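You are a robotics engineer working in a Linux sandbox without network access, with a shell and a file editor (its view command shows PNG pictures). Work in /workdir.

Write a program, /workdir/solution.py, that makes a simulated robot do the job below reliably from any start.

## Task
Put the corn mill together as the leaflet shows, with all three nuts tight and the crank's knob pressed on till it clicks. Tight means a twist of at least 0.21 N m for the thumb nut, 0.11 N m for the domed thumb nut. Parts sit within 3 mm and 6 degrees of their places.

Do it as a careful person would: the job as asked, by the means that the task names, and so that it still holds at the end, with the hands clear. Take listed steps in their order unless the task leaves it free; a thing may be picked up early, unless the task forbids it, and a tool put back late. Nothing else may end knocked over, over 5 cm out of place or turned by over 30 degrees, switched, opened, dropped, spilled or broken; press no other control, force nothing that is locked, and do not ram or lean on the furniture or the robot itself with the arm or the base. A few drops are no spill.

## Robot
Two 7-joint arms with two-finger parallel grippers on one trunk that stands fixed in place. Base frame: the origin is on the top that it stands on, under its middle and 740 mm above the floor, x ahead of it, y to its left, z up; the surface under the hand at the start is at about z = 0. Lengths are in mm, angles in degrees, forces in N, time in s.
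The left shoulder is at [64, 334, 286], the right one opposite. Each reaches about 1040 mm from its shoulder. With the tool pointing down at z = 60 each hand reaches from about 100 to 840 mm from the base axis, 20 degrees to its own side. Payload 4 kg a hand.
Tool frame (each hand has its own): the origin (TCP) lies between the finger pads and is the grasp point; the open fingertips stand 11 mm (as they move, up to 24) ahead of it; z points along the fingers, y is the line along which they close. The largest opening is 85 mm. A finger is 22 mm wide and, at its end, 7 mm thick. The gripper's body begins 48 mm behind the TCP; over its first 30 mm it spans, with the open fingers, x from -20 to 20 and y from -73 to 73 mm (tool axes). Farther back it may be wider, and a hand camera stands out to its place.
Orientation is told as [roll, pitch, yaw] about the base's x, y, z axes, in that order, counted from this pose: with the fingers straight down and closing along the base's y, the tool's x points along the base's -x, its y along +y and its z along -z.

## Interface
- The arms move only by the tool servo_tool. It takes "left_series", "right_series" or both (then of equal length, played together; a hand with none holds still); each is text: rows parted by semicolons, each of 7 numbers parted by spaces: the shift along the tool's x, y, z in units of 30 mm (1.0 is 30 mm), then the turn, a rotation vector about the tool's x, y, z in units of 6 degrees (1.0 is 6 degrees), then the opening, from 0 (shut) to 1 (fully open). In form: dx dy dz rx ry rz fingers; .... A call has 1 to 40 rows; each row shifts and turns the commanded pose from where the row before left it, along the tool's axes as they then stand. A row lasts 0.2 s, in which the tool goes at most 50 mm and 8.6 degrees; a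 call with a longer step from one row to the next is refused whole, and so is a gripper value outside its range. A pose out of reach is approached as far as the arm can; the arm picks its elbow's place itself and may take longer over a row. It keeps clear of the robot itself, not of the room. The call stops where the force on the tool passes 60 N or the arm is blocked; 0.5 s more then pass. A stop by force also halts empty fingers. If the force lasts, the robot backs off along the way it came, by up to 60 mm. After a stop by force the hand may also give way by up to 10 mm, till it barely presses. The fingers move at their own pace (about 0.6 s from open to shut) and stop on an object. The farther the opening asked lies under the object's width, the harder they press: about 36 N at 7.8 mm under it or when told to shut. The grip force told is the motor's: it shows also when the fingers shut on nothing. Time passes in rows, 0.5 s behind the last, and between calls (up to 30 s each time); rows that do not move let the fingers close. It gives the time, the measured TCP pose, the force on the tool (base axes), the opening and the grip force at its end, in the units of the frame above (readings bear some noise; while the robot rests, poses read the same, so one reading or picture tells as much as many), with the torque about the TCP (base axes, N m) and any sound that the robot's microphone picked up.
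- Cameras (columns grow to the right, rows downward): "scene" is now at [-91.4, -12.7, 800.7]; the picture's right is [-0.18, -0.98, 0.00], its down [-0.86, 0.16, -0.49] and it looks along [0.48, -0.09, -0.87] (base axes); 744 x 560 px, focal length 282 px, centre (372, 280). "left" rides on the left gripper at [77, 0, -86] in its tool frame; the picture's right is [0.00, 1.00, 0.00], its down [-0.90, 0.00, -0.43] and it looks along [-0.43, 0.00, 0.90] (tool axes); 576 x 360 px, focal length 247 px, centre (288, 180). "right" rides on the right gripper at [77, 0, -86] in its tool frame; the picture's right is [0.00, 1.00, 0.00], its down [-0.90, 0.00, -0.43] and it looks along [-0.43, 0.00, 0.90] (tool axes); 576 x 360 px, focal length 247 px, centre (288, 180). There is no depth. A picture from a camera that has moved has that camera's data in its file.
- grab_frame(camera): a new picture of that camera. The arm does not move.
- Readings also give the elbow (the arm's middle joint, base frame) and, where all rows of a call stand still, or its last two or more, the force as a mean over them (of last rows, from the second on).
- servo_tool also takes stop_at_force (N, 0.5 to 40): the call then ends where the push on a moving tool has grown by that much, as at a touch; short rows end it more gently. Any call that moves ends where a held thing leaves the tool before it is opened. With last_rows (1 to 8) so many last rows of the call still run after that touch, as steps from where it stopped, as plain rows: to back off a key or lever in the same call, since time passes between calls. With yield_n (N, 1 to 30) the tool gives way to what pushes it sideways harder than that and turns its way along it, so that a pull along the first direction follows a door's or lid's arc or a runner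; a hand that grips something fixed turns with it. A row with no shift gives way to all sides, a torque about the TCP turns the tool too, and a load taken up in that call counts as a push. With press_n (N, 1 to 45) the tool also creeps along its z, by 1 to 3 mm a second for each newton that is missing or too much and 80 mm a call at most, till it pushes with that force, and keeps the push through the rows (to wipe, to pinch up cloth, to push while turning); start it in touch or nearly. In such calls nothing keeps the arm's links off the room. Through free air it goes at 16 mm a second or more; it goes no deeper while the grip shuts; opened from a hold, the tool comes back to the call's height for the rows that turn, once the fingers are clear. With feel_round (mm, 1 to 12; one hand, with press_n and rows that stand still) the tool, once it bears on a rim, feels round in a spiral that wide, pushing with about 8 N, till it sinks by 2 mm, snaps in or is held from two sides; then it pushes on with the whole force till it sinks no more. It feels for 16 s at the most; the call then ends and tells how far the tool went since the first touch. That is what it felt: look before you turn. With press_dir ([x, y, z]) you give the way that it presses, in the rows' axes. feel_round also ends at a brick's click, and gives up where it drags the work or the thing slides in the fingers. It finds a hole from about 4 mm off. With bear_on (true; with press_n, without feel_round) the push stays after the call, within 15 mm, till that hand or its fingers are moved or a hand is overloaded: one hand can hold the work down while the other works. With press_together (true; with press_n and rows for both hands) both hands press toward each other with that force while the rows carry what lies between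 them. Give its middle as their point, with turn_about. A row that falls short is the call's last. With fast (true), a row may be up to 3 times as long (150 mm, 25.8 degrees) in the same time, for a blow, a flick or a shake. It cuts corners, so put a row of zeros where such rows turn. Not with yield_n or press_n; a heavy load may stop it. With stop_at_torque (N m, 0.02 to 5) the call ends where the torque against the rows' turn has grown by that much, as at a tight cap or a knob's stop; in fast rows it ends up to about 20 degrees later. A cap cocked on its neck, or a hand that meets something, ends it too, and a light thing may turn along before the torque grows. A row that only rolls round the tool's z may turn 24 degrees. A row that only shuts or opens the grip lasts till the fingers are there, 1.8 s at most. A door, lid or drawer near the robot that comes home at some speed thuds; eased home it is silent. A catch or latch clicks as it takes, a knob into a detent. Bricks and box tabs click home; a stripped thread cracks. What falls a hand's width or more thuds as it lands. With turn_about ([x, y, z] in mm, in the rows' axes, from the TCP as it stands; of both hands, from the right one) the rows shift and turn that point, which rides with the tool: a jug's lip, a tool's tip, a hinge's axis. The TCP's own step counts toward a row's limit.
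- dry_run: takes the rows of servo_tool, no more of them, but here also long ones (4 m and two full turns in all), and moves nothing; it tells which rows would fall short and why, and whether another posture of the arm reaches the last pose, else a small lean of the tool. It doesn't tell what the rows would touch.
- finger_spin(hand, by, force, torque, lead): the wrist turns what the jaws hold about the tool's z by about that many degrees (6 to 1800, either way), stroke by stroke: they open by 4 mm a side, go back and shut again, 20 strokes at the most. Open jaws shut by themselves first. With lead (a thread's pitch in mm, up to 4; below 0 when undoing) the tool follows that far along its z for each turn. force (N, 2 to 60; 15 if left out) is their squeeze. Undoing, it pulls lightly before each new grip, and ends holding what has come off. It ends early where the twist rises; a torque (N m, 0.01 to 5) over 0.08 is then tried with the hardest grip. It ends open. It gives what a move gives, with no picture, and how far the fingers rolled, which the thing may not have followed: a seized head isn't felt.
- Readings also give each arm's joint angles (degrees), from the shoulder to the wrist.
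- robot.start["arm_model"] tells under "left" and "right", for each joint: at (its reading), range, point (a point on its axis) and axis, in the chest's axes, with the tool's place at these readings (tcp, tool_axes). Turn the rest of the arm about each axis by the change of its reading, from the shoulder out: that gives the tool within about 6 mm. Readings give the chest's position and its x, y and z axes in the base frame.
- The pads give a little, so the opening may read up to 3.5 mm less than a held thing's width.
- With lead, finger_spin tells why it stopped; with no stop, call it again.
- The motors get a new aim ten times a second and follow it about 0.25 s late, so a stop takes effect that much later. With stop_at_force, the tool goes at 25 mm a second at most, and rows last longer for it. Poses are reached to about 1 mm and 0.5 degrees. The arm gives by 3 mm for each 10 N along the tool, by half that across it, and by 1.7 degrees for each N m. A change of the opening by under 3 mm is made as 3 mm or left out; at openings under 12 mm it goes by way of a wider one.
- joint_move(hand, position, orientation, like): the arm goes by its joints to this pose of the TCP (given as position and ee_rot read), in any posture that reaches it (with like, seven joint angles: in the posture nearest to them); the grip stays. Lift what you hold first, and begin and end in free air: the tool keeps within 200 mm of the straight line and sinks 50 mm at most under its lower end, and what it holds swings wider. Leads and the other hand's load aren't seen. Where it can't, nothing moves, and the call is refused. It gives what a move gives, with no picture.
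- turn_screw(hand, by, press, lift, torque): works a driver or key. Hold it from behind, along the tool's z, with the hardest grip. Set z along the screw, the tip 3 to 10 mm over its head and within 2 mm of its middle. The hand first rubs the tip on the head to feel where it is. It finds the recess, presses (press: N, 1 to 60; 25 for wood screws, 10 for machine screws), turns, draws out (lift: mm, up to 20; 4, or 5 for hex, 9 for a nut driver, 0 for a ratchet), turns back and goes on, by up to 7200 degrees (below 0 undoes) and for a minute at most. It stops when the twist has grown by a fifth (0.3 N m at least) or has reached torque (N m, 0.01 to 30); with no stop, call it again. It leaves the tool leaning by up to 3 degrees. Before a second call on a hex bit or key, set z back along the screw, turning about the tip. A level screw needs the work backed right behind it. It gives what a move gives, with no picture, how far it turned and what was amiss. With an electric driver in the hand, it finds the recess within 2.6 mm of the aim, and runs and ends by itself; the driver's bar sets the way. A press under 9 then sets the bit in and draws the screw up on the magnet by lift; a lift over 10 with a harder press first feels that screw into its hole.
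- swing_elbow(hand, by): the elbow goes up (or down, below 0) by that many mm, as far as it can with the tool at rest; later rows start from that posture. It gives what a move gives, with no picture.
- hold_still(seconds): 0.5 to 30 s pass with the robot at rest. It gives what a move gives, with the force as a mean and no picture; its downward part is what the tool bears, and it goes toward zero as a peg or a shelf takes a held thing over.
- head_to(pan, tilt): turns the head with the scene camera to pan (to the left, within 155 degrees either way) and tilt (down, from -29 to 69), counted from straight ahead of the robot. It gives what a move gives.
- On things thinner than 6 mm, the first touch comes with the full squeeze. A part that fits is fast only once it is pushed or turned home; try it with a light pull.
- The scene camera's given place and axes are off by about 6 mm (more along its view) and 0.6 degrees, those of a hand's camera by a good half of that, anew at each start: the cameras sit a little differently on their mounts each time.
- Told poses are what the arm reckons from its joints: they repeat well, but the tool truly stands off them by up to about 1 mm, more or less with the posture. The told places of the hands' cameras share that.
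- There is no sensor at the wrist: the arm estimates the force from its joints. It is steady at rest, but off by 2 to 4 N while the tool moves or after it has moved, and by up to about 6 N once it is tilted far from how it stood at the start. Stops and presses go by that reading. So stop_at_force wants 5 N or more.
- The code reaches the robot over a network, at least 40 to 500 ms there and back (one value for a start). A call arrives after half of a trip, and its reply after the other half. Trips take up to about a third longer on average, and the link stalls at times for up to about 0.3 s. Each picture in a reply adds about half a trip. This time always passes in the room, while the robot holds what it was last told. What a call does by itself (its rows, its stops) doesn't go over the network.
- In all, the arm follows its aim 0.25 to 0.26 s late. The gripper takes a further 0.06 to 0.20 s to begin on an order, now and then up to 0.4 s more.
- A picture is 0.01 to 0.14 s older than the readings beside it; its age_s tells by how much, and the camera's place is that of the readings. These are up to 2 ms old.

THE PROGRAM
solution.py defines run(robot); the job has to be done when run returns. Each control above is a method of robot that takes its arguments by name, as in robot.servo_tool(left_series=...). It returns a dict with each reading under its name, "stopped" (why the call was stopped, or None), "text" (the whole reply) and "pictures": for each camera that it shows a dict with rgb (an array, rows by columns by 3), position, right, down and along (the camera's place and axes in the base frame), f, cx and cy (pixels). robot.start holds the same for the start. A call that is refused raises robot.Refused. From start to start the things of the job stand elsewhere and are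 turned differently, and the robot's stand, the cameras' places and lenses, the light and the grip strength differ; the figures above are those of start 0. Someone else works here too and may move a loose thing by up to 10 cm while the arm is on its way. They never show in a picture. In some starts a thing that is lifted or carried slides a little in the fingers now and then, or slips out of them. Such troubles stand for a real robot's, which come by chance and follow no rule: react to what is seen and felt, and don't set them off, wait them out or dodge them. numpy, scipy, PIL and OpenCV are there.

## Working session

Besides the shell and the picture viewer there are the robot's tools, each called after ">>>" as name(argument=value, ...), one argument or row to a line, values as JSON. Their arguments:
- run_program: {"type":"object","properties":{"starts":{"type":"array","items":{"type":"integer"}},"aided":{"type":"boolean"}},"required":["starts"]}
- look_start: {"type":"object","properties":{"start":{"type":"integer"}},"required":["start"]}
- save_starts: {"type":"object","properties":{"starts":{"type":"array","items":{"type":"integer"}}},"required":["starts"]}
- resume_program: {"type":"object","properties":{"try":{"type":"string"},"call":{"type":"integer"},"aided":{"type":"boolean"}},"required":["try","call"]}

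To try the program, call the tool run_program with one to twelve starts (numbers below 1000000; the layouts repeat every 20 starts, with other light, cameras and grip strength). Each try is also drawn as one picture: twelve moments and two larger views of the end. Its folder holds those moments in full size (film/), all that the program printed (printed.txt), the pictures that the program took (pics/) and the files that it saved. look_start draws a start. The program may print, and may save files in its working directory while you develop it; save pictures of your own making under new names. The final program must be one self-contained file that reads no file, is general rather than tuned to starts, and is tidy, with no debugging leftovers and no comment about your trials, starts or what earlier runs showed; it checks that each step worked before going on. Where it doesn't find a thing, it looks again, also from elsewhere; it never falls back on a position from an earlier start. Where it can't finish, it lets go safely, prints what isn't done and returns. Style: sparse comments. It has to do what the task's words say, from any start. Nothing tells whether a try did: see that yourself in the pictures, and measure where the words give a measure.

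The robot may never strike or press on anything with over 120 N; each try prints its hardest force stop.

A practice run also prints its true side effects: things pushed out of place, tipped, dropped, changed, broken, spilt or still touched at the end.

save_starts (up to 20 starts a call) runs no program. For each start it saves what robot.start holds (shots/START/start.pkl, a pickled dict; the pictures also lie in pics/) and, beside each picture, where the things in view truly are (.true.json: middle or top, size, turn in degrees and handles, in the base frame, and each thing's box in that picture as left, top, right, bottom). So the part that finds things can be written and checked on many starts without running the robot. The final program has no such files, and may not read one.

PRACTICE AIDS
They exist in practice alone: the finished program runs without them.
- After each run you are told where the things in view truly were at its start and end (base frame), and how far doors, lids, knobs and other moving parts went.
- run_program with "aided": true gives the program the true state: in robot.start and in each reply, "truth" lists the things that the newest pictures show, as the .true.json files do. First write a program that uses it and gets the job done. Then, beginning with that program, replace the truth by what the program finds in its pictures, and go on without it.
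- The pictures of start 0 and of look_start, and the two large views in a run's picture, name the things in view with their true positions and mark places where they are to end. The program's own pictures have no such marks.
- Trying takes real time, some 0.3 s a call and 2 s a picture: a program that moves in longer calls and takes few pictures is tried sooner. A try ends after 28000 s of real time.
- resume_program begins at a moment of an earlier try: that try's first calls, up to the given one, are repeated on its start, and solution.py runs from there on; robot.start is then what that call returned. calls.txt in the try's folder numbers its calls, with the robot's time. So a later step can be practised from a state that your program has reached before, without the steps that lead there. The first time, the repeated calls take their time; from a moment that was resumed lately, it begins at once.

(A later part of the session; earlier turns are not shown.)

```bash
cd /workdir && cat src/d_kin.py src/e_motion.py
```

```text
# ---------------------------------------------------------------- the arm's shape

def fingertip(gap):
    """How far the fingertips stand ahead of the TCP at this opening."""
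    return math.sqrt(57.5 ** 2 - (gap / 2 - 5.7) ** 2) - 33.0


def beads(a, b, radius, count):
    return [[*p, radius] for p in np.linspace(a, b, count)]


def hand_spheres(gap):
    """The gripper as spheres (x, y, z, radius) in the tool frame."""
    y, tip, share = gap / 2, fingertip(gap), gap / FULL_GAP
    spheres = []
    for s in (-1, 1):
        for x in (-7.5, 0, 7.5):
            spheres += beads((x, s * (y + 3.7), tip - 3.7), (x, s * (y + 3.7), tip - 34), 3.9, 6)
            spheres += beads((x, s * (y + 10), tip - 10), (x, s * (y + 10), tip - 34), 4.5, 4)
        for x in (-9, 9):
            spheres += beads((x, s * (y + 20), tip - 47), (x, s * (55 + 9 * share), -63 - 22 * share), 10, 6)
            spheres += beads((x, s * (y + 9), tip - 43), (x, s * 13, -76), 10, 5)
        spheres += [[0, s * 28, -78, 22], [77, s * 8, -95, 20]]
        spheres += beads((60, s * 10, -165), (60, s * 32, -165), 24, 2)
    spheres += [[0, 0, -68, 21], [50, 0, -112, 10]] + beads((0, 0, -118), (0, 0, -178), 43, 3)
    return np.array(spheres)


class Chain:
    """Kinematics of one arm, from the model that the robot tells."""
    LINKS = ((1, 2, 2, 62), (2, 3, 3, 58), (3, 3, 1, 68), (3, 4, 4, 52), (4, 5, 2, 50), (5, 6, 3, 48))

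    def __init__(self, model, chest):
        self.zero, self.limits = np.array(model['at']), np.array(model['range'])
        self.points, self.axes = np.array(model['point']) + chest, unit(np.array(model['axis']))
        self.cross = [np.cross(a, -np.eye(3)) for a in self.axes]
        self.tool = pose(Rotation.from_matrix(np.array(model['tool_axes']).T).as_matrix(),
                         np.array(model['tcp']) + chest)
        T, points, axes = self.forward(np.zeros(7))
        self.shoulder = np.array([*points[0, :2], points[1, 2]])
        self.upper, self.fore, self.hand = np.diff([points[1, 2], points[3, 2], points[5, 2], T[2, 3]])
        self.signs = np.sign(axes.sum(1))

    def forward(self, q):
        """Tool pose, joint points and joint axes, for one posture or a stack of them."""
        a = np.radians(np.asarray(q) - self.zero)[..., None, None]
        R, t = np.eye(3), np.zeros(3)
        points, axes = np.empty((2, *a.shape[:-2], 3))
        for i, K in enumerate(self.cross):
            points[..., i, :], axes[..., i, :] = R @ self.points[i] + t, R @ self.axes[i]
            R = R @ (np.eye(3) + np.sin(a[..., i, :, :]) * K + (1 - np.cos(a[..., i, :, :])) * (K @ K))
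            t = points[..., i, :] - R @ self.points[i]
        T = np.zeros((*a.shape[:-3], 4, 4))
        T[..., :3, :3], T[..., :3, 3], T[..., 3, 3] = R @ self.tool[:3, :3], R @ self.tool[:3, 3] + t, 1
        return T, points, axes

    def refine(self, T, q):
        """The posture near q that reaches T with the third joint unchanged."""
        q, free = np.array(q, float), [0, 1, 3, 4, 5, 6]
        for _ in range(20):
            now, points, axes = self.forward(q)
            error = np.r_[T[:3, 3] - now[:3, 3], 300 * np.radians(rotvec(T @ inverse(now)))]
            if np.linalg.norm(error) < 0.3:
                return q
            J = np.vstack([np.cross(axes, now[:3, 3] - points).T, 300 * axes.T])[:, free]
            step = np.degrees(np.linalg.solve(J.T @ J + 25 * np.eye(6), J.T @ error))
            q[free] += step * min(1, 25 / np.abs(step).max())
        return None

    def posture(self, T):
        """The elbow-up posture for a tool pose, or None."""
        reach = T[:3, 3] - self.hand * T[:3, 2] - self.shoulder
        d, u, f = np.linalg.norm(reach), self.upper, self.fore
        if not 240 < d < u + f - 2:
            return None
        bend = math.degrees(math.acos((d * d - u * u - f * f) / (2 * u * f)))
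        lean = angle_between(reach, Z) - math.degrees(math.acos((u * u + d * d - f * f) / (2 * u * d)))
        q = np.array([heading(reach), lean, 0, bend, 0, 0, 0]) * self.signs
        W = self.forward(q)[0][:3, :3].T @ T[:3, :3]
        q[4:] = np.array([heading(-W[:, 2]), angle_between(W[:, 2], Z), -heading(W[2])]) * self.signs[4:]
        q = self.refine(T, q)
        return q if q is not None and self.slack(q) > 0 else None

    def slack(self, q):
        """Degrees left to the nearest joint limit, less a reserve."""
        return np.minimum(q - self.limits[:, 0], self.limits[:, 1] - q).min() - 2.0

    def spheres(self, qs, hand):
        """Centres (postures, spheres, 3) and radii of the links, then of the given tool-frame spheres."""
        T, points, _ = self.forward(np.atleast_2d(qs))
        centres, radii = [], []
        for a, b, count, radius in self.LINKS:
            for t in np.arange(count) / count:
                centres.append(points[:, a] * (1 - t) + points[:, b] * t)
                radii.append(radius)
        in_hand = np.einsum('nij,sj->nsi', T[:, :3, :3], hand[:, :3]) + T[:, None, :3, 3]
        return np.concatenate([np.stack(centres, 1), in_hand], 1), np.r_[radii, hand[:, 3]]


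# ---------------------------------------------------------------- room and motion

def load_spheres(model, in_hand):
    return np.c_[apply(in_hand, model.hull), np.full(len(model.hull), 1.5)]


class Room:
    """The table with its two walls, and everything that stands on it."""
    HALF = np.array([400.0, 600.0])

    def __init__(self):
        self.table, self.inventory, self.arms, self.mast = None, [], [], Thing(MAST, np.eye(4))
        self.floor = 290.0  # the arms travel above this, as things not yet found may be that tall

    @property
    def things(self):
        """The things whose places are known."""
        return [thing for thing in self.inventory if not thing.root.lost]

    @property
    def loose(self):
        return [thing for thing in self.things if thing.base is None and thing.model not in (CASE, HOLDER, LEAFLET)]

    def the(self, model):
        return next(thing for thing in self.inventory if thing.model is model)

    def wall_distance(self, points):
        p = apply(inverse(self.table), points)
        return np.minimum(self.HALF[0] - p[..., 0], self.HALF[1] + p[..., 1])

    def edge_distance(self, points):
        return (self.HALF - np.abs(apply(inverse(self.table), points)[..., :2])).min(-1)

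    def fixed_distance(self, points):
        """Distance to the mast and to the arms' pedestals."""
        d = MAST.distance(points)
        for arm in self.arms:
            d = np.minimum(d, PEDESTAL.distance(points - arm.chain.shoulder * [1, 1, 0]))
        return d

    def look(self, arm=None):
        """A new picture from that arm's camera, or from the head's."""
        name = arm.name if arm else 'scene'
        picture = self.arms[0].robot.grab_frame(camera=name)['pictures'][name]
        return self.view(picture, arm)

    def view(self, picture, arm=None):
        view = View(picture)
        if arm:
            view.tool, view.T = arm.T, arm.T @ arm.camera
        parts = [a.chain.spheres(a.q, hand_spheres(a.gap)) for a in self.arms]
        centres, radii = np.vstack([c[0] for c, _ in parts]), np.concatenate([r for _, r in parts]) + 1.2
        ahead = np.linalg.norm(centres - view.eye, axis=1) > radii + 20
        view.arm, view.spheres = arm, (centres[ahead], radii[ahead])
        return view

    def clearance(self, arm, qs, hand, ignore=(), other=True):
        """Free space round the hand at each posture. The links and the robot itself get extra room."""
        centres, radii = arm.chain.spheres(qs, hand)
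        links = len(radii) - len(hand)
        radii[:links] += 5
        d = np.minimum(self.wall_distance(centres) - 10, self.fixed_distance(centres) - 12)
        d[:, :3] = np.inf
        d[:, 3:links] = np.minimum(d[:, 3:links], centres[:, 3:links, 2])
        for thing in self.things:
            if thing not in ignore and thing is not arm.load:
                near = np.linalg.norm(centres - thing.centre, axis=-1) < thing.model.radius + radii + 60
                if near.any():
                    d[near] = np.minimum(d[near], thing.distance(centres[near]))
        free = (d - radii).min(1)
        pairs = [(centres[:, links:], radii[links:], centres[:, :5], radii[:5] - 8)]
        if other:
            pairs.append((centres, radii + 10, *arm.twin.chain.spheres(arm.twin.q, arm.twin.bulk())))
        for a, ra, b, rb in pairs:
            free = np.minimum(free, (np.linalg.norm(a[:, :, None] - b[:, None], axis=-1) - ra[:, None] - rb).min((1, 2)))
        return np.minimum(free, 60.0)


class Arm:
    PARK = np.array([0.0, -22.0, 0.0, 100.0, 0.0, 102.0, 0.0])
    HIGH = (5, 85), (-5, 95), (15, 60), (-22, 100), (-10, 80)

    def __init__(self, robot, name, room):
        self.robot, self.name, self.room = robot, name, room
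        self.chain = Chain(robot.start['arm_model'][name], np.array(robot.start['chest position']))
        self.load, self.grip, self.opening, self.busy = None, None, 1.0, False
        self.read(robot.start)
        self.aim, self.lens = self.T, View(robot.start['pictures'][name])
        self.camera = inverse(self.T) @ self.lens.T
        room.arms.append(self)

    @property
    def twin(self):
        return self.room.arms[self is self.room.arms[0]]

    def read(self, reply):
        def get(key):
            return np.array(reply[f'{self.name}_{key}'], float)
        self.reply = reply
        R = Rotation.from_euler('xyz', get('ee_rot'), degrees=True).as_matrix() @ FINGERS_DOWN
        self.T, self.q, self.gap = pose(R, get('position')), get('joint angles'), float(get('finger_gap'))
        self.force, self.torque = get('contact_force'), get('wrist_torque')
        self.squeeze = float(get('finger_force'))

    def call(self, tool, **arguments):
        try:
            reply = getattr(self.robot, tool)(**arguments)
        except self.robot.Refused as refusal:
            raise NoWay(f'the {self.name} arm refuses: {refusal}') from refusal
        for arm in self.room.arms:
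            arm.read(reply)
        for arm in self.room.arms:
            if arm.load and (arm.gap < arm.grip.width - 3.5 or arm is self and 'left the tool' in (reply['stopped'] or '')):
                thing, arm.load, arm.aim = arm.load, None, arm.T
                thing.ride_on(None)
                thing.lost = True
                raise Trouble(f'the {thing.name} slipped out of the fingers')
        return reply

    def rest(self, seconds=0.5):
        return self.call('hold_still', seconds=seconds)

    def spheres(self):
        hand = hand_spheres(self.gap)
        if self.load is None:
            return hand
        return np.vstack([hand, load_spheres(self.load.model, self.load.own)])

    def bulk(self):
        """The hand and its load as the other arm has to reckon with them."""
        if self.busy:
            return hand_spheres(self.gap)[::2]
        if self.load is None:
            return COARSE_HAND
        return np.vstack([COARSE_HAND, [*apply(self.load.own, self.load.model.middle), self.load.model.radius]])

    def rows(self, poses):
        rows, last = [], self.aim
        for T in poses:
            step = inverse(last) @ T
            rows.append(' '.join(f'{v:.5f}' for v in [*step[:3, 3] / 30, *rotvec(step) / 6, self.opening]))
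            last = T
        return '; '.join(rows)

    def play(self, poses, **options):
        """Runs the tool through the poses; tells why it stopped, or None."""
        for i in range(0, len(poses), 40):
            chunk = poses[i:i + 40]
            reply = self.call('servo_tool', **{f'{self.name}_series': self.rows(chunk)}, **options)
            self.aim = chunk[-1]
            if reply['stopped'] or 'press_n' in options:
                self.aim = self.T
            if reply['stopped']:
                return reply['stopped']
        return None

    def line(self, *goals, step=40.0, degrees=8.0, **options):
        poses = [self.aim]
        for goal in goals:
            poses += between(poses[-1], goal, step, degrees)
        return self.play(poses[1:], **options)

    def go(self, *goals, **options):
        """As line, where nothing should be in the way."""
        stopped = self.line(*goals, **options)
        if stopped:
            raise Trouble(f'the {self.name} arm was stopped: {stopped}')

    def press(self, force, poses, **options):
        """Runs through the poses while pushing down; gives what the robot tells."""
        self.play(poses, press_n=force, press_dir=(-self.T[2, :3]).tolist(), **options)
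        return self.reply['text']

    def fingers(self, gap):
        self.opening = float(np.clip(gap / FULL_GAP, 0, 1))
        return self.play([self.aim])

    def joint_way_is_free(self, a, b, hand, margin):
        n = 2 + int(np.abs(b - a).max() / 3)
        qs = np.linspace(a, b, n)
        centres, radii = self.chain.spheres(qs[[0, -1]], hand)
        floor = min(self.room.floor, (centres[..., 2] - radii)[:, 3:].min() - 3)
        centres, radii = self.chain.spheres(qs, hand)
        if (centres[..., 2] - radii)[:, 3:].min() < floor:
            return False
        free = self.room.clearance(self, qs, hand)
        ramp = np.abs(qs - a).max(1) * 0.7, np.abs(qs - b).max(1) * 0.7
        return bool(np.all(free >= np.minimum(margin, np.minimum(free[0] + ramp[0], free[-1] + ramp[1]) - 1)))

    def joint_way(self, goal, margin=20.0):
        """Postures that lead to the goal without touching anything, or None."""
        hand = self.spheres()

        def free(a, b):
            return self.joint_way_is_free(a, b, hand, margin)
        if free(self.q, goal):
            return [goal]
        vias = [np.array([self.q[0] + share * (goal[0] - self.q[0]), lean, 0, bend, 0, 180 - lean - bend, q7])
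                for share in (0.0, 0.5, 1.0) for lean, bend in self.HIGH for q7 in {self.q[6], goal[6]}]
        vias = [v for v, room in zip(vias, self.room.clearance(self, np.array(vias), hand))
                if room > margin and self.chain.slack(v) > 0]
        outs, ins = [v for v in vias if free(self.q, v)], [v for v in vias if free(v, goal)]
        ways = [[a, goal] if a is b else [a, b, goal] for a in outs for b in ins]
        ways.sort(key=lambda way: np.abs(np.diff([self.q, *way], axis=0)).max(1).sum() + 30 * len(way))
        return next((w for w in ways if len(w) == 2 or free(w[0], w[1])), None) or self.sampled_way(goal, free, margin)

    def sampled_way(self, goal, free, margin):
        """Grows a tree of free steps from either end till the two meet."""
        random, hand = np.random.default_rng(0), self.spheres()
        trees = [[[self.q]], [[goal]]]
        low, high = np.minimum(self.q, goal) - 50, np.maximum(self.q, goal) + 50
        for k in range(1500):
            target = np.clip(random.uniform(low, high), *(self.chain.limits + [8, -8]).T)
            branch = min(trees[k % 2], key=lambda way: np.abs(way[-1] - target).max())
            q = branch[-1] + (target - branch[-1]) * min(1, 35 / np.abs(target - branch[-1]).max())
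            centres, radii = self.chain.spheres(q, hand)
            if (centres[0, :, 2] - radii).min() < 150 or self.room.clearance(self, q, hand)[0] < margin:
                continue
            if not free(branch[-1], q):
                continue
            trees[k % 2].append(branch + [q])
            other = min(trees[1 - k % 2], key=lambda way: np.abs(way[-1] - q).max())
            if free(q, other[-1]):
                rest, way = (branch + [q] + other[::-1])[::1 - 2 * (k % 2)], [self.q]
                while len(rest) > 1:
                    rest = rest[next(i for i in range(len(rest) - 1, 0, -1) if i == 1 or free(rest[0], rest[i])):]
                    way.append(rest[0])
                return way[1:]
        return None

    def joint_step(self, q, T=None, depth=0):
        T = self.chain.forward(q)[0] if T is None else T
        angles = Rotation.from_matrix(T[:3, :3] @ FINGERS_DOWN).as_euler('xyz', degrees=True)
        try:
            reply = self.call('joint_move', hand=self.name, position=T[:3, 3].tolist(), orientation=angles.tolist(),
                              like=q.tolist())
        except NoWay:
            if depth == 2:
                raise
            self.joint_step((self.q + q) / 2, None, depth + 1)
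            return self.joint_step(q, T, depth + 1)
        self.aim = self.T if reply['stopped'] else T
        return reply['stopped']

    def follow(self, way, T=None):
        for via in way:
            stopped = self.joint_step(via, T if via is way[-1] else None)
            if stopped:
                raise Trouble(f'the {self.name} arm was stopped: {stopped}')

    def gap_to_twin(self, qs, twin_q, hand=None):
        a, ra = self.chain.spheres(qs, self.bulk() if hand is None else hand)
        b, rb = self.twin.chain.spheres(twin_q, self.twin.bulk() if hand is None else hand)
        return (np.linalg.norm(a[:, :, None] - b[:, None], axis=-1) - ra[:, None] - rb).min()

    def park(self, away_from=None):
        """Draws the arm in, turned so that it leaves room for these postures of the other arm."""
        goals = [np.r_[swing, self.PARK[1:6], np.clip(self.q[6], -120, 120)] for swing in range(-120, 121, 30)]

        def cost(goal):
            free = 100 if away_from is None else self.twin.gap_to_twin(away_from, goal)
            return max(100 - free, 0) + abs(goal[0]) / 10
        for goal in sorted(goals, key=cost):
            if np.abs(goal - self.q)[:6].max() < 12:
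                return
            way = self.joint_way(goal) if self.room.clearance(self, goal, self.spheres())[0] > 25 else None
            if way:
                return self.follow(way)

    def travel(self, T, then=()):
        """Takes the tool to T through free air. The other arm leaves room, also for the tool poses that follow."""
        qs = [self.chain.posture(P) for P in (T, *then)]
        if qs[0] is None:
            raise NoWay(f'the {self.name} arm does not reach there')
        needed = np.vstack([np.linspace(self.q, qs[0], 8)[1:], *[q for q in qs if q is not None]])
        if not self.twin.busy and self.gap_to_twin(needed, self.twin.q) < 60:
            self.twin.park(needed)
        way = self.joint_way(qs[0])
        if way is None:
            raise NoWay(f'the {self.name} arm has no free way')
        self.follow(way, T)
```

```bash
cd /workdir && cat src/f_view.py src/g_fit.py src/h_find.py
```

```text
# ---------------------------------------------------------------- pictures

def sureness(contrast):
    squared = np.maximum(contrast, 0) ** 2
    return squared / (squared + 0.014 ** 2)


class View:
    """A picture with its camera. Spheres (centres, radii) stand for the arms where they block the sight."""
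    DIRECTIONS, SCALE = circle(1, 0, np.pi / 12)[:12, :2], 50000

    def __init__(self, picture):
        self.rgb, self.spheres, self.masks = picture['rgb'], None, None
        self.f, self.centre = picture['f'], np.array([picture['cx'], picture['cy']]) - 0.5
        axes = np.array([picture['right'], picture['down'], picture['along']]).T
        self.T = pose(Rotation.from_matrix(axes).as_matrix(), picture['position'])
        self.size = np.array(self.rgb.shape[1::-1])

    @property
    def eye(self):
        return self.T[:3, 3]

    def shows(self, points, things=(), border=4):
        pixels = self.project(points)
        shown = np.all((pixels > border) & (pixels < self.size - 1 - border), 1) & ((points - self.eye) @ self.T[:3, 2] > 20)
        for some in np.array_split(np.flatnonzero(shown), len(points) // 2000 + 1) if self.spheres else ():
            centres, radii, rays = self.spheres[0] - self.eye, self.spheres[1], points[some] - self.eye
            towards = unit(rays) @ centres.T
            along = np.clip(towards, 0, np.linalg.norm(rays, axis=1)[:, None])
            shown[some] = np.all(np.sum(centres ** 2, 1) + along * (along - 2 * towards) > radii ** 2, 1)
        for thing in things:
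            shown[shown] = ~thing.hides(points[shown], self.eye, -1.0)
        return shown

    def soft(self, blur):
        return cv2.GaussianBlur(self.rgb.astype(np.float32), (0, 0), blur)

    def unblocked(self, things, z):
        """For every third pixel, whether its sight reaches that level."""
        ground = self.on_level(self.pixels()[::3, ::3], z)
        return self.shows(ground.reshape(-1, 3), things, -1).reshape(ground.shape[:2])

    def full_size(self, picture):
        return cv2.resize(picture.astype(np.float32), tuple(self.size.tolist()))

    def contrast(self):
        """Relative contrast across each of the directions, in units of 1 / SCALE."""
        soft, log = self.soft(0.7), np.log(self.soft(0.9) + 15)
        tint = (log[..., 0] + log[..., 2]) / 2 - log[..., 1]
        tint = 0.45 * np.tanh((tint - np.percentile(tint, 25)) / 0.15)  # steel differs from the table only by this
        light = (cv2.GaussianBlur(soft.mean(2), (0, 0), 5)[..., None] + 30) * 3 ** 0.5
        gx, gy = [np.dstack([cv2.Sobel(soft, -1, *d) / light, cv2.Sobel(tint, -1, *d)]) / 8 for d in ((1, 0), (0, 1))]
        xx, xy, yy = [np.sum(a * b, 2) for a, b in ((gx, gx), (gx, gy), (gy, gy))]
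        across = [np.sqrt(np.abs(xx * c * c + 2 * xy * c * s + yy * s * s)) for c, s in self.DIRECTIONS.tolist()]
        return np.array([np.clip((a - 0.8 * across[i - 6]) * self.SCALE, 0, 65535) for i, a in enumerate(across)], np.uint16)

    def ridges(self):
        """How surely a sharp edge lies at each pixel (0 to 255), for each direction."""
        ridges = []
        for counts, direction in zip(self.contrast, self.DIRECTIONS):
            contrast = counts.astype(np.float32) / self.SCALE
            near, far = [[cv2.warpAffine(contrast, np.c_[np.eye(2), s * by * direction], contrast.shape[::-1])
                          for s in (-1, 1)] for by in (1, 3)]
            ridge = sureness(contrast - np.minimum(*far)) * (contrast >= np.maximum(*near))
            ridges.append((255 * np.maximum(ridge, 0.6 * cv2.dilate(ridge, np.ones((3, 3))))).astype(np.uint8))
        return np.array(ridges)

    def direction(self, normals):
        count = len(self.DIRECTIONS)
        return np.rint(np.arctan2(normals[..., 1], normals[..., 0]) / np.pi * count).astype(int) % count

    def project(self, points):
        p = (points - self.T[:3, 3]) @ self.T[:3, :3]
        return self.centre + self.f * p[..., :2] / np.maximum(p[..., 2:], 1.0)

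    def on_level(self, pixels, z=0.0):
        rays = np.concatenate([(pixels - self.centre) / self.f, np.ones_like(pixels[..., :1])], -1) @ self.T[:3, :3].T
        return self.T[:3, 3] + rays * ((z - self.T[2, 3]) / np.minimum(rays[..., 2], -1e-3))[..., None]

    def pixels(self):
        return np.stack(np.meshgrid(np.arange(self.size[0]), np.arange(self.size[1])), -1).astype(float)


def find_table(view):
    """The table's frame: x towards the back wall, -y towards the side wall."""
    log = np.log(view.soft(1.5) + 4)
    over_red, over_both = log[..., 1] - log[..., 0], log[..., 1] - (log[..., 0] + log[..., 2]) / 2
    ground = view.on_level(view.pixels())
    ahead = (np.abs(ground[..., 0] - 250) < 200) & (np.abs(ground[..., 1]) < 300)
    green = (over_both > 0.6 * np.median(over_both[ahead])) & (over_red > np.median(over_red[ahead]) - 0.12)
    green &= np.linalg.norm(ground[..., :2], axis=-1) < 1300
    green = cv2.morphologyEx(green.astype(np.uint8), cv2.MORPH_OPEN, np.ones((5, 5)))
    _, labels, stats, _ = cv2.connectedComponentsWithStats(green)
    green = (green > 0) & (stats[labels, cv2.CC_STAT_AREA] > 300)
    middle, sides, angle = cv2.minAreaRect(ground[green][:, :2].astype(np.float32))
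    if np.abs(np.sort(sides) / 2 - Room.HALF).max() > 40:
        return None
    return shift(*middle) @ turn(Z, wrap(angle + 90 * (sides[0] > sides[1]), 180))


class Outline:
    """Those edges of a thing that a view should show."""

    def __init__(self, view, thing, others=(), spacing=2.5, edges=None):
        self.view, self.thing, self.edges, self.share = view, thing, edges, 1.0
        if edges is None:
            eye = apply(inverse(thing.T), view.eye)
            edges = thing.model.edges(eye, spacing * np.linalg.norm(eye - thing.model.middle) / view.f)
            edges = edges[~thing.model.hides(edges[:, :3], eye)]
            self.edges = edges[view.shows(apply(thing.T, edges[:, :3]), [o for o in others if o is not thing])]
            self.share = len(self.edges) / max(len(edges), 1)

    def pixels(self, T=None):
        T = self.thing.T if T is None else T
        return self.view.project(self.edges[:, :3] @ np.swapaxes(T[..., :3, :3], -1, -2) + T[..., None, :3, 3])

    def normals(self, T=None):
        T = self.thing.T if T is None else T
        along = self.view.project(apply(T, self.edges[:, :3] + 0.1 * self.edges[:, 3:])) - self.pixels(T)
        return unit(along[:, ::-1] * [1, -1])

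    def match(self, reach):
        """For each point the picture's nearest clear edge: its pixel, the normal, and how sure it is."""
        pixels, normals, (width, height) = self.pixels(), self.normals(), self.view.size
        offsets = np.arange(-round(4 * reach) - 6, round(4 * reach) + 7) / 2
        probes = np.clip(pixels[:, None] + offsets[:, None] * normals[:, None], 1, [width - 2, height - 2])
        probes[..., 1] += self.view.direction(normals)[:, None] * height
        c = cv2.remap(self.view.contrast.reshape(-1, width), probes.astype(np.float32), None, cv2.INTER_CUBIC) / View.SCALE
        before, here, after = c[:, 5:-7], c[:, 6:-6], c[:, 7:-5]
        sure = sureness(here - np.minimum(c[:, :-12], c[:, 12:])) * ((here > before) & (here >= after))
        peaks = offsets[6:-6] + 0.25 * (after - before) / np.maximum(2 * here - before - after, 1e-6)
        best = np.arange(len(c)), np.argmax(sure * np.abs(here) ** 0.25 * np.exp(-0.5 * (offsets[6:-6] / reach) ** 2), 1)
        return pixels + np.clip(peaks[best], -2 * reach, 2 * reach)[:, None] * normals, normals, sure[best]

    def score(self):
        """The share of the edges that the picture bears out."""
        if len(self.edges) < 8:
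            return 0.0
        targets, _, sure = self.match(1.0)
        return float(np.mean(sure * np.exp(-np.sum((targets - self.pixels()) ** 2, 1) / (2 * 0.7 ** 2))))

    def rough_scores(self, T, shifts):
        """Scores of the pose T under many small shifts."""
        poses = np.tile(T, (len(shifts), 1, 1))
        poses[:, :3, 3] += shifts
        u, v = np.clip(np.rint(self.pixels(poses)).astype(int), 0, self.view.size - 1).transpose(2, 0, 1)
        return self.view.ridges[self.view.direction(self.normals(T)), v, u].mean(1) / 255


def adjust(outlines, place, spread, reaches=(2.5, 1.5, 1.0, 0.7)):
    """Finds the numbers, of the given spread about 0, with which place() lays the outlines on the pictures."""
    outlines, spread = [o for o in outlines if len(o.edges)], np.asarray(spread, float)
    x = np.zeros(len(spread))
    for reach in reaches if outlines else ():
        place(x)
        targets, normals, sure = map(np.concatenate, zip(*[o.match(reach) for o in outlines]))

        def misses(values):
            place(values)
            return np.sum((np.vstack([o.pixels() for o in outlines]) - targets) * normals, 1)
        miss = misses(x)
        J = np.stack([(misses(x + step) - miss) * 100 for step in np.eye(len(x)) / 100], 1)
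        step = np.zeros(len(x))
        for _ in range(4):
            weighted = J.T * sure / (1 + ((miss + J @ step) / (0.6 * reach)) ** 2)
            step = -np.linalg.solve(weighted @ J + np.diag(spread ** -2.0), weighted @ miss + x / spread ** 2)
        x += step
    place(x)
    return x


def twist(values):
    """A shift and a turn from six numbers."""
    return shift(*values[:3]) @ turn(values[3:], 1)


def pad_edges():
    """The edges of the wide open finger pads that their camera sees, in the tool frame."""
    far, near, face, seam, back, root, tip = -9.9, 9.6, 42.25, 45.05, 50.35, -24.9, 9.9
    lines = np.array([[(far, face, root), (far, face, tip)], [(far, face, tip), (near, face, tip)],
                      [(near, face, tip), (near, back, tip)], [(near, seam, root), (near, seam, tip)],
                      [(near, back, root), (near, back, tip)], [(near, seam, root), (near, back, root)]])
    return np.vstack([segment(0.85 * a + 0.15 * b, 0.15 * a + 0.85 * b, 1.0)
                      for side in (-1, 1) for a, b in lines * [1, side, 1]])


def calibrate(arm, views):
    """Finds how the camera sits on the hand from its own open fingers; tells how well they fit."""
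    outlines = [Outline(view, Thing(MAST, view.tool), edges=pad_edges()) for view in views]
    told, across = arm.camera, np.arange(-10, 10.1, 0.5)
    shifts = np.array(list(itertools.product(across, across, range(-18, 19, 2))))

    def place(values):
        arm.camera = told @ twist(values + rough)
        for view in views:
            view.T = view.tool @ arm.camera
    rough = np.zeros(6)
    place(rough)
    rough[:3] = shifts[np.argmax(sum(o.rough_scores(o.thing.T, -shifts @ o.view.T[:3, :3].T) for o in outlines))]
    adjust(outlines, place, [3, 3, 5, 0.2, 0.2, 0.3], (2, 1.5, 1, 1, 0.7))
    return np.mean([o.score() for o in outlines])


# ---------------------------------------------------------------- finding things

# Log red and log blue over green, counted from the table's: the two ends of a look's range, and its width.
LOOKS = {'grey': ((0.11, 0.08), (0.15, 0.13), 0.06), 'cream': ((0.10, 0.06), (0.18, -0.08), 0.06),
         'wood': ((0.22, -0.14), (0.50, -0.60), 0.08), 'brass': ((0.10, -0.08), (0.40, -1.00), 0.10),
         'brown': ((0.28, 0.00), (0.70, -0.35), 0.12), 'red': ((0.25, -0.02), (1.70, -0.08), 0.08)}
CELL = 2.0


def colour_masks(view, room):
    """For each look, how well each pixel has it (0 to 255)."""
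    log = np.log(view.soft(0.8) + 8)
    chroma, free = log[..., [0, 2]] - log[..., [1]], view.unblocked([room.mast], 0.0)
    table = chroma[::3, ::3][free & (room.edge_distance(view.on_level(view.pixels()[::3, ::3])) > 0)]
    if len(table) < 100:
        return {look: np.zeros(chroma.shape[:2], np.uint8) for look in LOOKS}
    chroma -= np.median(table[table.sum(1) < np.percentile(table.sum(1), 15) + 0.12], 0)
    foreign, masks = np.clip(np.linalg.norm(chroma, axis=-1) / 0.05 - 1, 0, 1), {}
    for look, (a, b, width) in LOOKS.items():
        way = np.subtract(b, a)
        off = chroma - a - np.clip((chroma - a) @ way / (way @ way), 0, 1)[..., None] * way
        masks[look] = np.exp(-0.5 * np.sum(off ** 2, -1) / width ** 2) * foreign
    masks['grey'] = np.maximum(masks['grey'], view.rgb.min(2) > 235)
    return {look: (255 * mask * view.full_size(free)).astype(np.uint8) for look, mask in masks.items()}


@functools.cache
def top_view(model, tilt):
    """The pose of a thing that rests at this tilt, the height of its top, and templates of that top by yaw."""
    rest = turn(Y, tilt) @ shift(*-model.middle)
    rest = raised(rest, -apply(rest, model.hull)[:, 2].min()) if tilt else shift(*-model.middle[:2])
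    n = math.ceil((np.linalg.norm(apply(rest, model.hull)[:, :2], axis=1).max() + 10) / CELL)
    ticks, levels = np.arange(-n, n + 1) * CELL, np.arange(1.0, apply(rest, model.hull)[:, 2].max(), 1.5)
    heights = np.zeros((len(ticks), len(ticks)))
    for z in levels:
        points = apply(inverse(rest), np.stack(np.meshgrid(ticks, ticks, [z]), -1)[:, :, 0])
        heights[np.any([s.distance(points) < 0.5 for s in model.solids if s.look == model.look], 0)] = z
    top = (heights > 0).astype(np.float32)
    rim = cv2.dilate(top, np.ones((9, 9))) - cv2.dilate(top, np.ones((3, 3)))
    if model.look == 'grey' and tilt in (0, 180):  # steel mirrors the table, except on top
        top *= heights > np.percentile(heights[heights > 0], 80) - 3
    template = top / top.sum() - 0.7 * rim / rim.sum()
    period = (model.period or 1) if tilt in (0, 180) else 360
    yaws = np.linspace(0, period, math.ceil(period / min(20, 1000 / model.radius)), endpoint=False)
    turned = [cv2.warpAffine(template, cv2.getRotationMatrix2D((n, n), -yaw, 1), template.shape) for yaw in yaws]
    return rest, np.percentile(heights[top > 0], [50, 90]).mean(), dict(zip(yaws, turned))


def guesses(view, room, model, tilt, count):
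    """Poses at which the picture has a patch of the thing's colour and shape."""
    rest, level, templates = top_view(model, tilt)
    view.masks = view.masks or colour_masks(view, room)
    xs, ys = [np.arange(max(-half, at - 480), min(half, at + 480), CELL)
              for half, at in zip(room.HALF + 40, apply(inverse(room.table), view.eye))]
    points = apply(room.table, np.stack(np.meshgrid(xs, ys, [level]), -1)[:, :, 0])
    plan = cv2.remap(view.masks[model.look], view.project(points).astype(np.float32), None, cv2.INTER_LINEAR) / np.float32(255)
    best, yaws, found = np.zeros_like(plan), np.zeros_like(plan), []
    for yaw, template in templates.items():
        answer = cv2.filter2D(plan, -1, template, borderType=cv2.BORDER_CONSTANT)
        yaws[answer > best], best = yaw, np.maximum(best, answer)
    for _ in range(count):
        i, j = np.unravel_index(best.argmax(), best.shape)
        if best[i, j] < 0.2:
            break
        found.append(shift(*points[i, j, :2]) @ turn(Z, yaws[i, j] + heading(room.table[:, 0])) @ rest)
        cv2.circle(best, (int(j), int(i)), round(model.radius / CELL / 2) + 4, 0, -1)
    return found


def spun(thing, degrees):
    """The thing's pose, turned about the upright through its middle."""
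    return shift(*thing.centre) @ turn(Z, degrees) @ shift(*-thing.centre) @ thing.T


def has_yaw(thing):
    return bool(thing.model.period) or abs(thing.T[2, 2]) < 0.9


def seek(thing, views, others, reach, turns=(0,)):
    """Slides and turns the thing on its level to where its edges lie best on the pictures'."""
    best, others = (-1.0, thing.T), [other for other in others if other is not thing]
    for T in [spun(thing, angle) for angle in turns]:
        trial = Thing(thing.model, T)
        outlines = [Outline(view, trial, others, 3 + thing.model.radius / 20) for view in views]
        outlines = [o for o in outlines if len(o.edges) > 4]
        if outlines:
            step = 1.2 * min(np.linalg.norm(o.view.eye - trial.centre) / o.view.f for o in outlines)
            ticks = np.arange(-math.ceil(reach / step), math.ceil(reach / step) + 1) * step
            shifts = np.stack(np.meshgrid(ticks, ticks, [0]), -1).reshape(-1, 3)
            scores = sum(o.rough_scores(T, shifts) * o.share for o in outlines) / (sum(o.share for o in outlines) + 0.1)
            if scores.max() > best[0]:
                best = scores.max(), shift(*shifts[scores.argmax()]) @ T
    thing.T = best[1]


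def settle(thing, views, others, spread=3.0):
    """Fits the thing's place on its level; tells how well the pictures bear it out, and how much of it they show."""
    start, centre = thing.T, thing.centre

    def place(values):
        thing.T = shift(*centre) @ twist([values[0], values[1], 0, 0, 0, values[2]]) @ shift(*-centre) @ start
    outlines = [Outline(view, thing, others) for view in views]
    turning = min(4, 30 * spread / thing.model.radius) if has_yaw(thing) else 1e-3
    adjust(outlines, place, [spread, spread, turning], (2, 1.3, 1, 0.7))
    return support(outlines)


def support(outlines):
    shares = np.array([o.share for o in outlines])
    return float(shares @ [o.score() for o in outlines] / max(shares.sum(), 1e-6)), float(shares.max(initial=0))


def flips(thing):
    """Turns about the upright that leave the thing's patch of colour much the same."""
    if not has_yaw(thing) or thing.model.period in (90, 180) and abs(thing.T[2, 2]) > 0.9:
        return (0,)
    return (0, 90, 180, 270) if thing.model is DRAWER else (0, 180)


def sightings(view, room, model, tilt, count, others):
    """Things of this shape that the picture may show."""
    found = []
    for T in guesses(view, room, model, tilt, count):
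        guess = Thing(model, T)
        if any(other.distance(guess.centre[None])[0] < -2 for other in others):
            continue
        for flip in flips(guess):
            thing = Thing(model, spun(guess, flip))
            turns = np.arange(-2, 3) * min(8, 300 / model.radius) if has_yaw(thing) else (0,)
            seek(thing, [view], others, 7 + 0.13 * model.radius, turns)
            score, share = settle(thing, [view], others)
            if score > 0.28 and share > 0.3 and room.edge_distance(thing.centre) > 0:
                found.append(thing)
    return found


def evidence(thing, views, known):
    """How well the views bear the thing out, counting no edge that lies on a known thing."""
    weight = total = 0.0
    for view in views:
        outline = Outline(view, thing, known)
        count = len(outline.edges)
        if count:
            behind = view.on_level(outline.pixels(), 1.0)
            for other in known:
                bare = ~other.hides(behind, view.eye, -1.5)
                outline.edges, behind = outline.edges[bare], behind[bare]
            worth = (outline.share * len(outline.edges) / count * 400 / np.linalg.norm(view.eye - thing.centre)) ** 2
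            weight, total = weight + worth, total + worth * outline.score()
    return total / (weight + 0.15)


def overlap(thing, other):
    near = np.linalg.norm(thing.centre - other.centre) < thing.model.radius + other.model.radius
    return near and other.distance(thing.hull).min() < -1.5


def showing(thing, views):
    return [view for view in views if np.linalg.norm(view.eye - thing.centre) < 500 + 2 * thing.model.radius
            and view.shows(thing.hull[::9]).mean() > 0.2]


def identify(candidates, views, known, wanted):
    """Picks the candidates that the views bear out best, as many of each kind as are wanted; also gives the runners-up."""
    distinct, found, wanted = [], [], list(wanted)
    for thing in candidates:
        if not any(thing.model is other.model and same_place(thing, other) for other in distinct):
            settle(thing, showing(thing, views), known)
            distinct.append(thing)
    while True:
        scores = {thing: evidence(thing, showing(thing, views), known + found) for thing in distinct
                  if thing.model in wanted and not any(overlap(thing, other) for other in known + found)}
        distinct = sorted(scores, key=lambda thing: 0.04 * (thing.T[2, 2] < -0.5) - scores[thing])
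        if not distinct or scores[distinct[0]] < 0.38:
            return found, distinct[:2]
        note('found', distinct[0].name, scores[distinct[0]], distinct[0].centre, distinct[0].T[2, 2], [(round(float(scores[t]), 2), t.name, round(np.linalg.norm(t.centre - distinct[0].centre))) for t in distinct[1:3]])
        found.append(distinct.pop(0))
        wanted.remove(found[-1].model)


def same_place(thing, other):
    return thing.distance(other.hull).max() < 1.5 and (
        np.abs(thing.T - other.T)[:3, 0 if thing.model.period == 360 else 2].max() < 0.1)


def refit(thing, view, others, spread=3.0):
    """Fits the thing near where it was last seen; tells the score and how much of it the view shows."""
    start = thing.T
    kept = settle(thing, [view], others, spread), thing.T
    thing.T = start
    seek(thing, [view], others, 7, np.arange(-2, 3) * min(4, 120 / thing.model.radius) if has_yaw(thing) else (0,))
    support_ = settle(thing, [view], others)
    if support_[0] < kept[0][0] + 0.08:
        support_, thing.T = kept
    return support_


def fit_along(thing, view, others, place, values):
    """Fits a thing that has one way to move, place(value) being its pose on its base; gives the value and the score."""
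    def rough(value):
        thing.own = place(value)
        outline = Outline(view, thing, others, 3.0)
        return outline.rough_scores(thing.T, np.zeros((1, 3)))[0] * min(1, 4 * outline.share) if len(outline.edges) else 0

    def put(more):
        thing.own = place(start + more[0])
    start = max(values, key=rough)
    put([0])
    outlines = [Outline(view, thing, others)]
    return start + adjust(outlines, put, [1.0], (2, 1.3, 1, 0.7))[0], support(outlines)[0]


def fit_in_hand(load, view):
    """Fits how the load sits between the fingers, where it may have slid; tells how well the picture bears it out."""
    start = load.own

    def pitched(T, degrees):
        return shift(z=15) @ turn(Y, degrees) @ shift(z=-15) @ T

    def fit(T, spread):
        def place(values):
            load.own = shift(*values[:3]) @ pitched(T, values[3])
        load.own = T
        outlines = [Outline(view, load)]
        adjust(outlines, place, spread, (3, 2, 1.3, 1, 0.7))
        return support(outlines)[0], load.own
    shifts, rough = np.array(list(itertools.product(np.arange(-10, 10.1, 0.7), [0], np.arange(-6, 16, 0.7)))), []
    for degrees in range(-18, 19, 3):
        load.own = pitched(start, degrees)
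        outline = Outline(view, load, spacing=5)
        if len(outline.edges):
            scores = outline.rough_scores(load.T, shifts @ load.base.T[:3, :3].T)
            rough.append((scores.max(), shift(*shifts[scores.argmax()]) @ load.own))
    kept = fit(start, [1.5, 0.2, 0.5, 1.0])
    slid = fit(max(rough, key=first)[1], [2.0, 0.2, 2.0, 2.0]) if rough else kept
    note('in hand', *[x for s, T in (kept, slid) for x in (s, (T - start)[:3, 3], rotvec(T @ inverse(start))[1])])
    score, load.own = slid if slid[0] > kept[0] + 0.1 else kept
    return score


def shows_label(view, case, others):
    """Whether the pale label lies where the case's front has it; None if the picture cannot tell."""
    patch = np.array(list(itertools.product(range(55, 92, 4), [-61], range(22, 40, 4))))
    greens = []
    for points in apply(case.T, patch), apply(case.T, patch * [-1, 1, 1]), apply(case.T, patch * [1, 1, 0.5] + 48 * Z):
        u, v = np.rint(view.project(points[view.shows(points, others)])).astype(int).T
        colour = np.log(view.rgb[v, u] + 8.0)
        greens.append(np.median(colour[:, 1] - colour[:, 0]) if len(u) > 8 else np.nan)
    note('label', np.array(greens))
    return None if np.isnan(greens[0] - np.fmin(*greens[1:])) else bool(greens[0] - np.fmin(*greens[1:]) > 0.17)


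def find_leaflet(view, room):
    """The pose of the leaflet, a light sheet full of print that stands on the table; None if there is none."""
    light = np.log(view.soft(0.7).min(2) + 8)
    sheet = cv2.morphologyEx(light, cv2.MORPH_CLOSE, np.ones((9, 9)))
    free = view.full_size(view.unblocked([room.mast], 100.0))
    printed = np.minimum(cv2.blur(np.minimum(sheet - light, 0.3) * free, (11, 11)), 0.1)
    grid = np.array(list(itertools.product(np.linspace(-1, 1, 8), [0], np.linspace(-1, 1, 6))))
    border = np.abs(grid).max(1) == 1

    def best(places, yaw, margin):
        face = turn(Z, yaw) @ LEANING @ shift(z=148.5)
        inner, outer = [view.project(places[:, None] + apply(face, grid * [210 + by, 0, 148.5 + by])) for by in (-margin, margin)]
        inner, outer = [tuple(np.clip(np.rint(p).astype(int), 0, view.size - 1).T[::-1]) for p in (inner, outer)]
        step = np.clip(sheet[inner] - sheet[outer], -0.15, 0.15) * free[inner] * free[outer]
        scores = (step[border].mean(0) + printed[inner].mean(0)) * (unit(places - view.eye) @ face[:3, 1] > 0.3)
        return scores.max(), places[scores.argmax()].tolist(), yaw
    places = apply(room.table, list(itertools.product(range(-400, 401, 20), range(-600, 601, 20), [0])))
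    rough = sorted(best(places, yaw, 25) for yaw in range(0, 360, 10))[-2:]
    around = np.array(list(itertools.product(range(-40, 41, 4), range(-40, 41, 4), [0])))
    score, place, yaw = max(best(place + around, yaw + by, 6) for _, place, yaw in rough for by in range(-12, 13))
    note('leaflet', score)
    return shift(*place) @ turn(Z, yaw) if score > 0.1 else None
```

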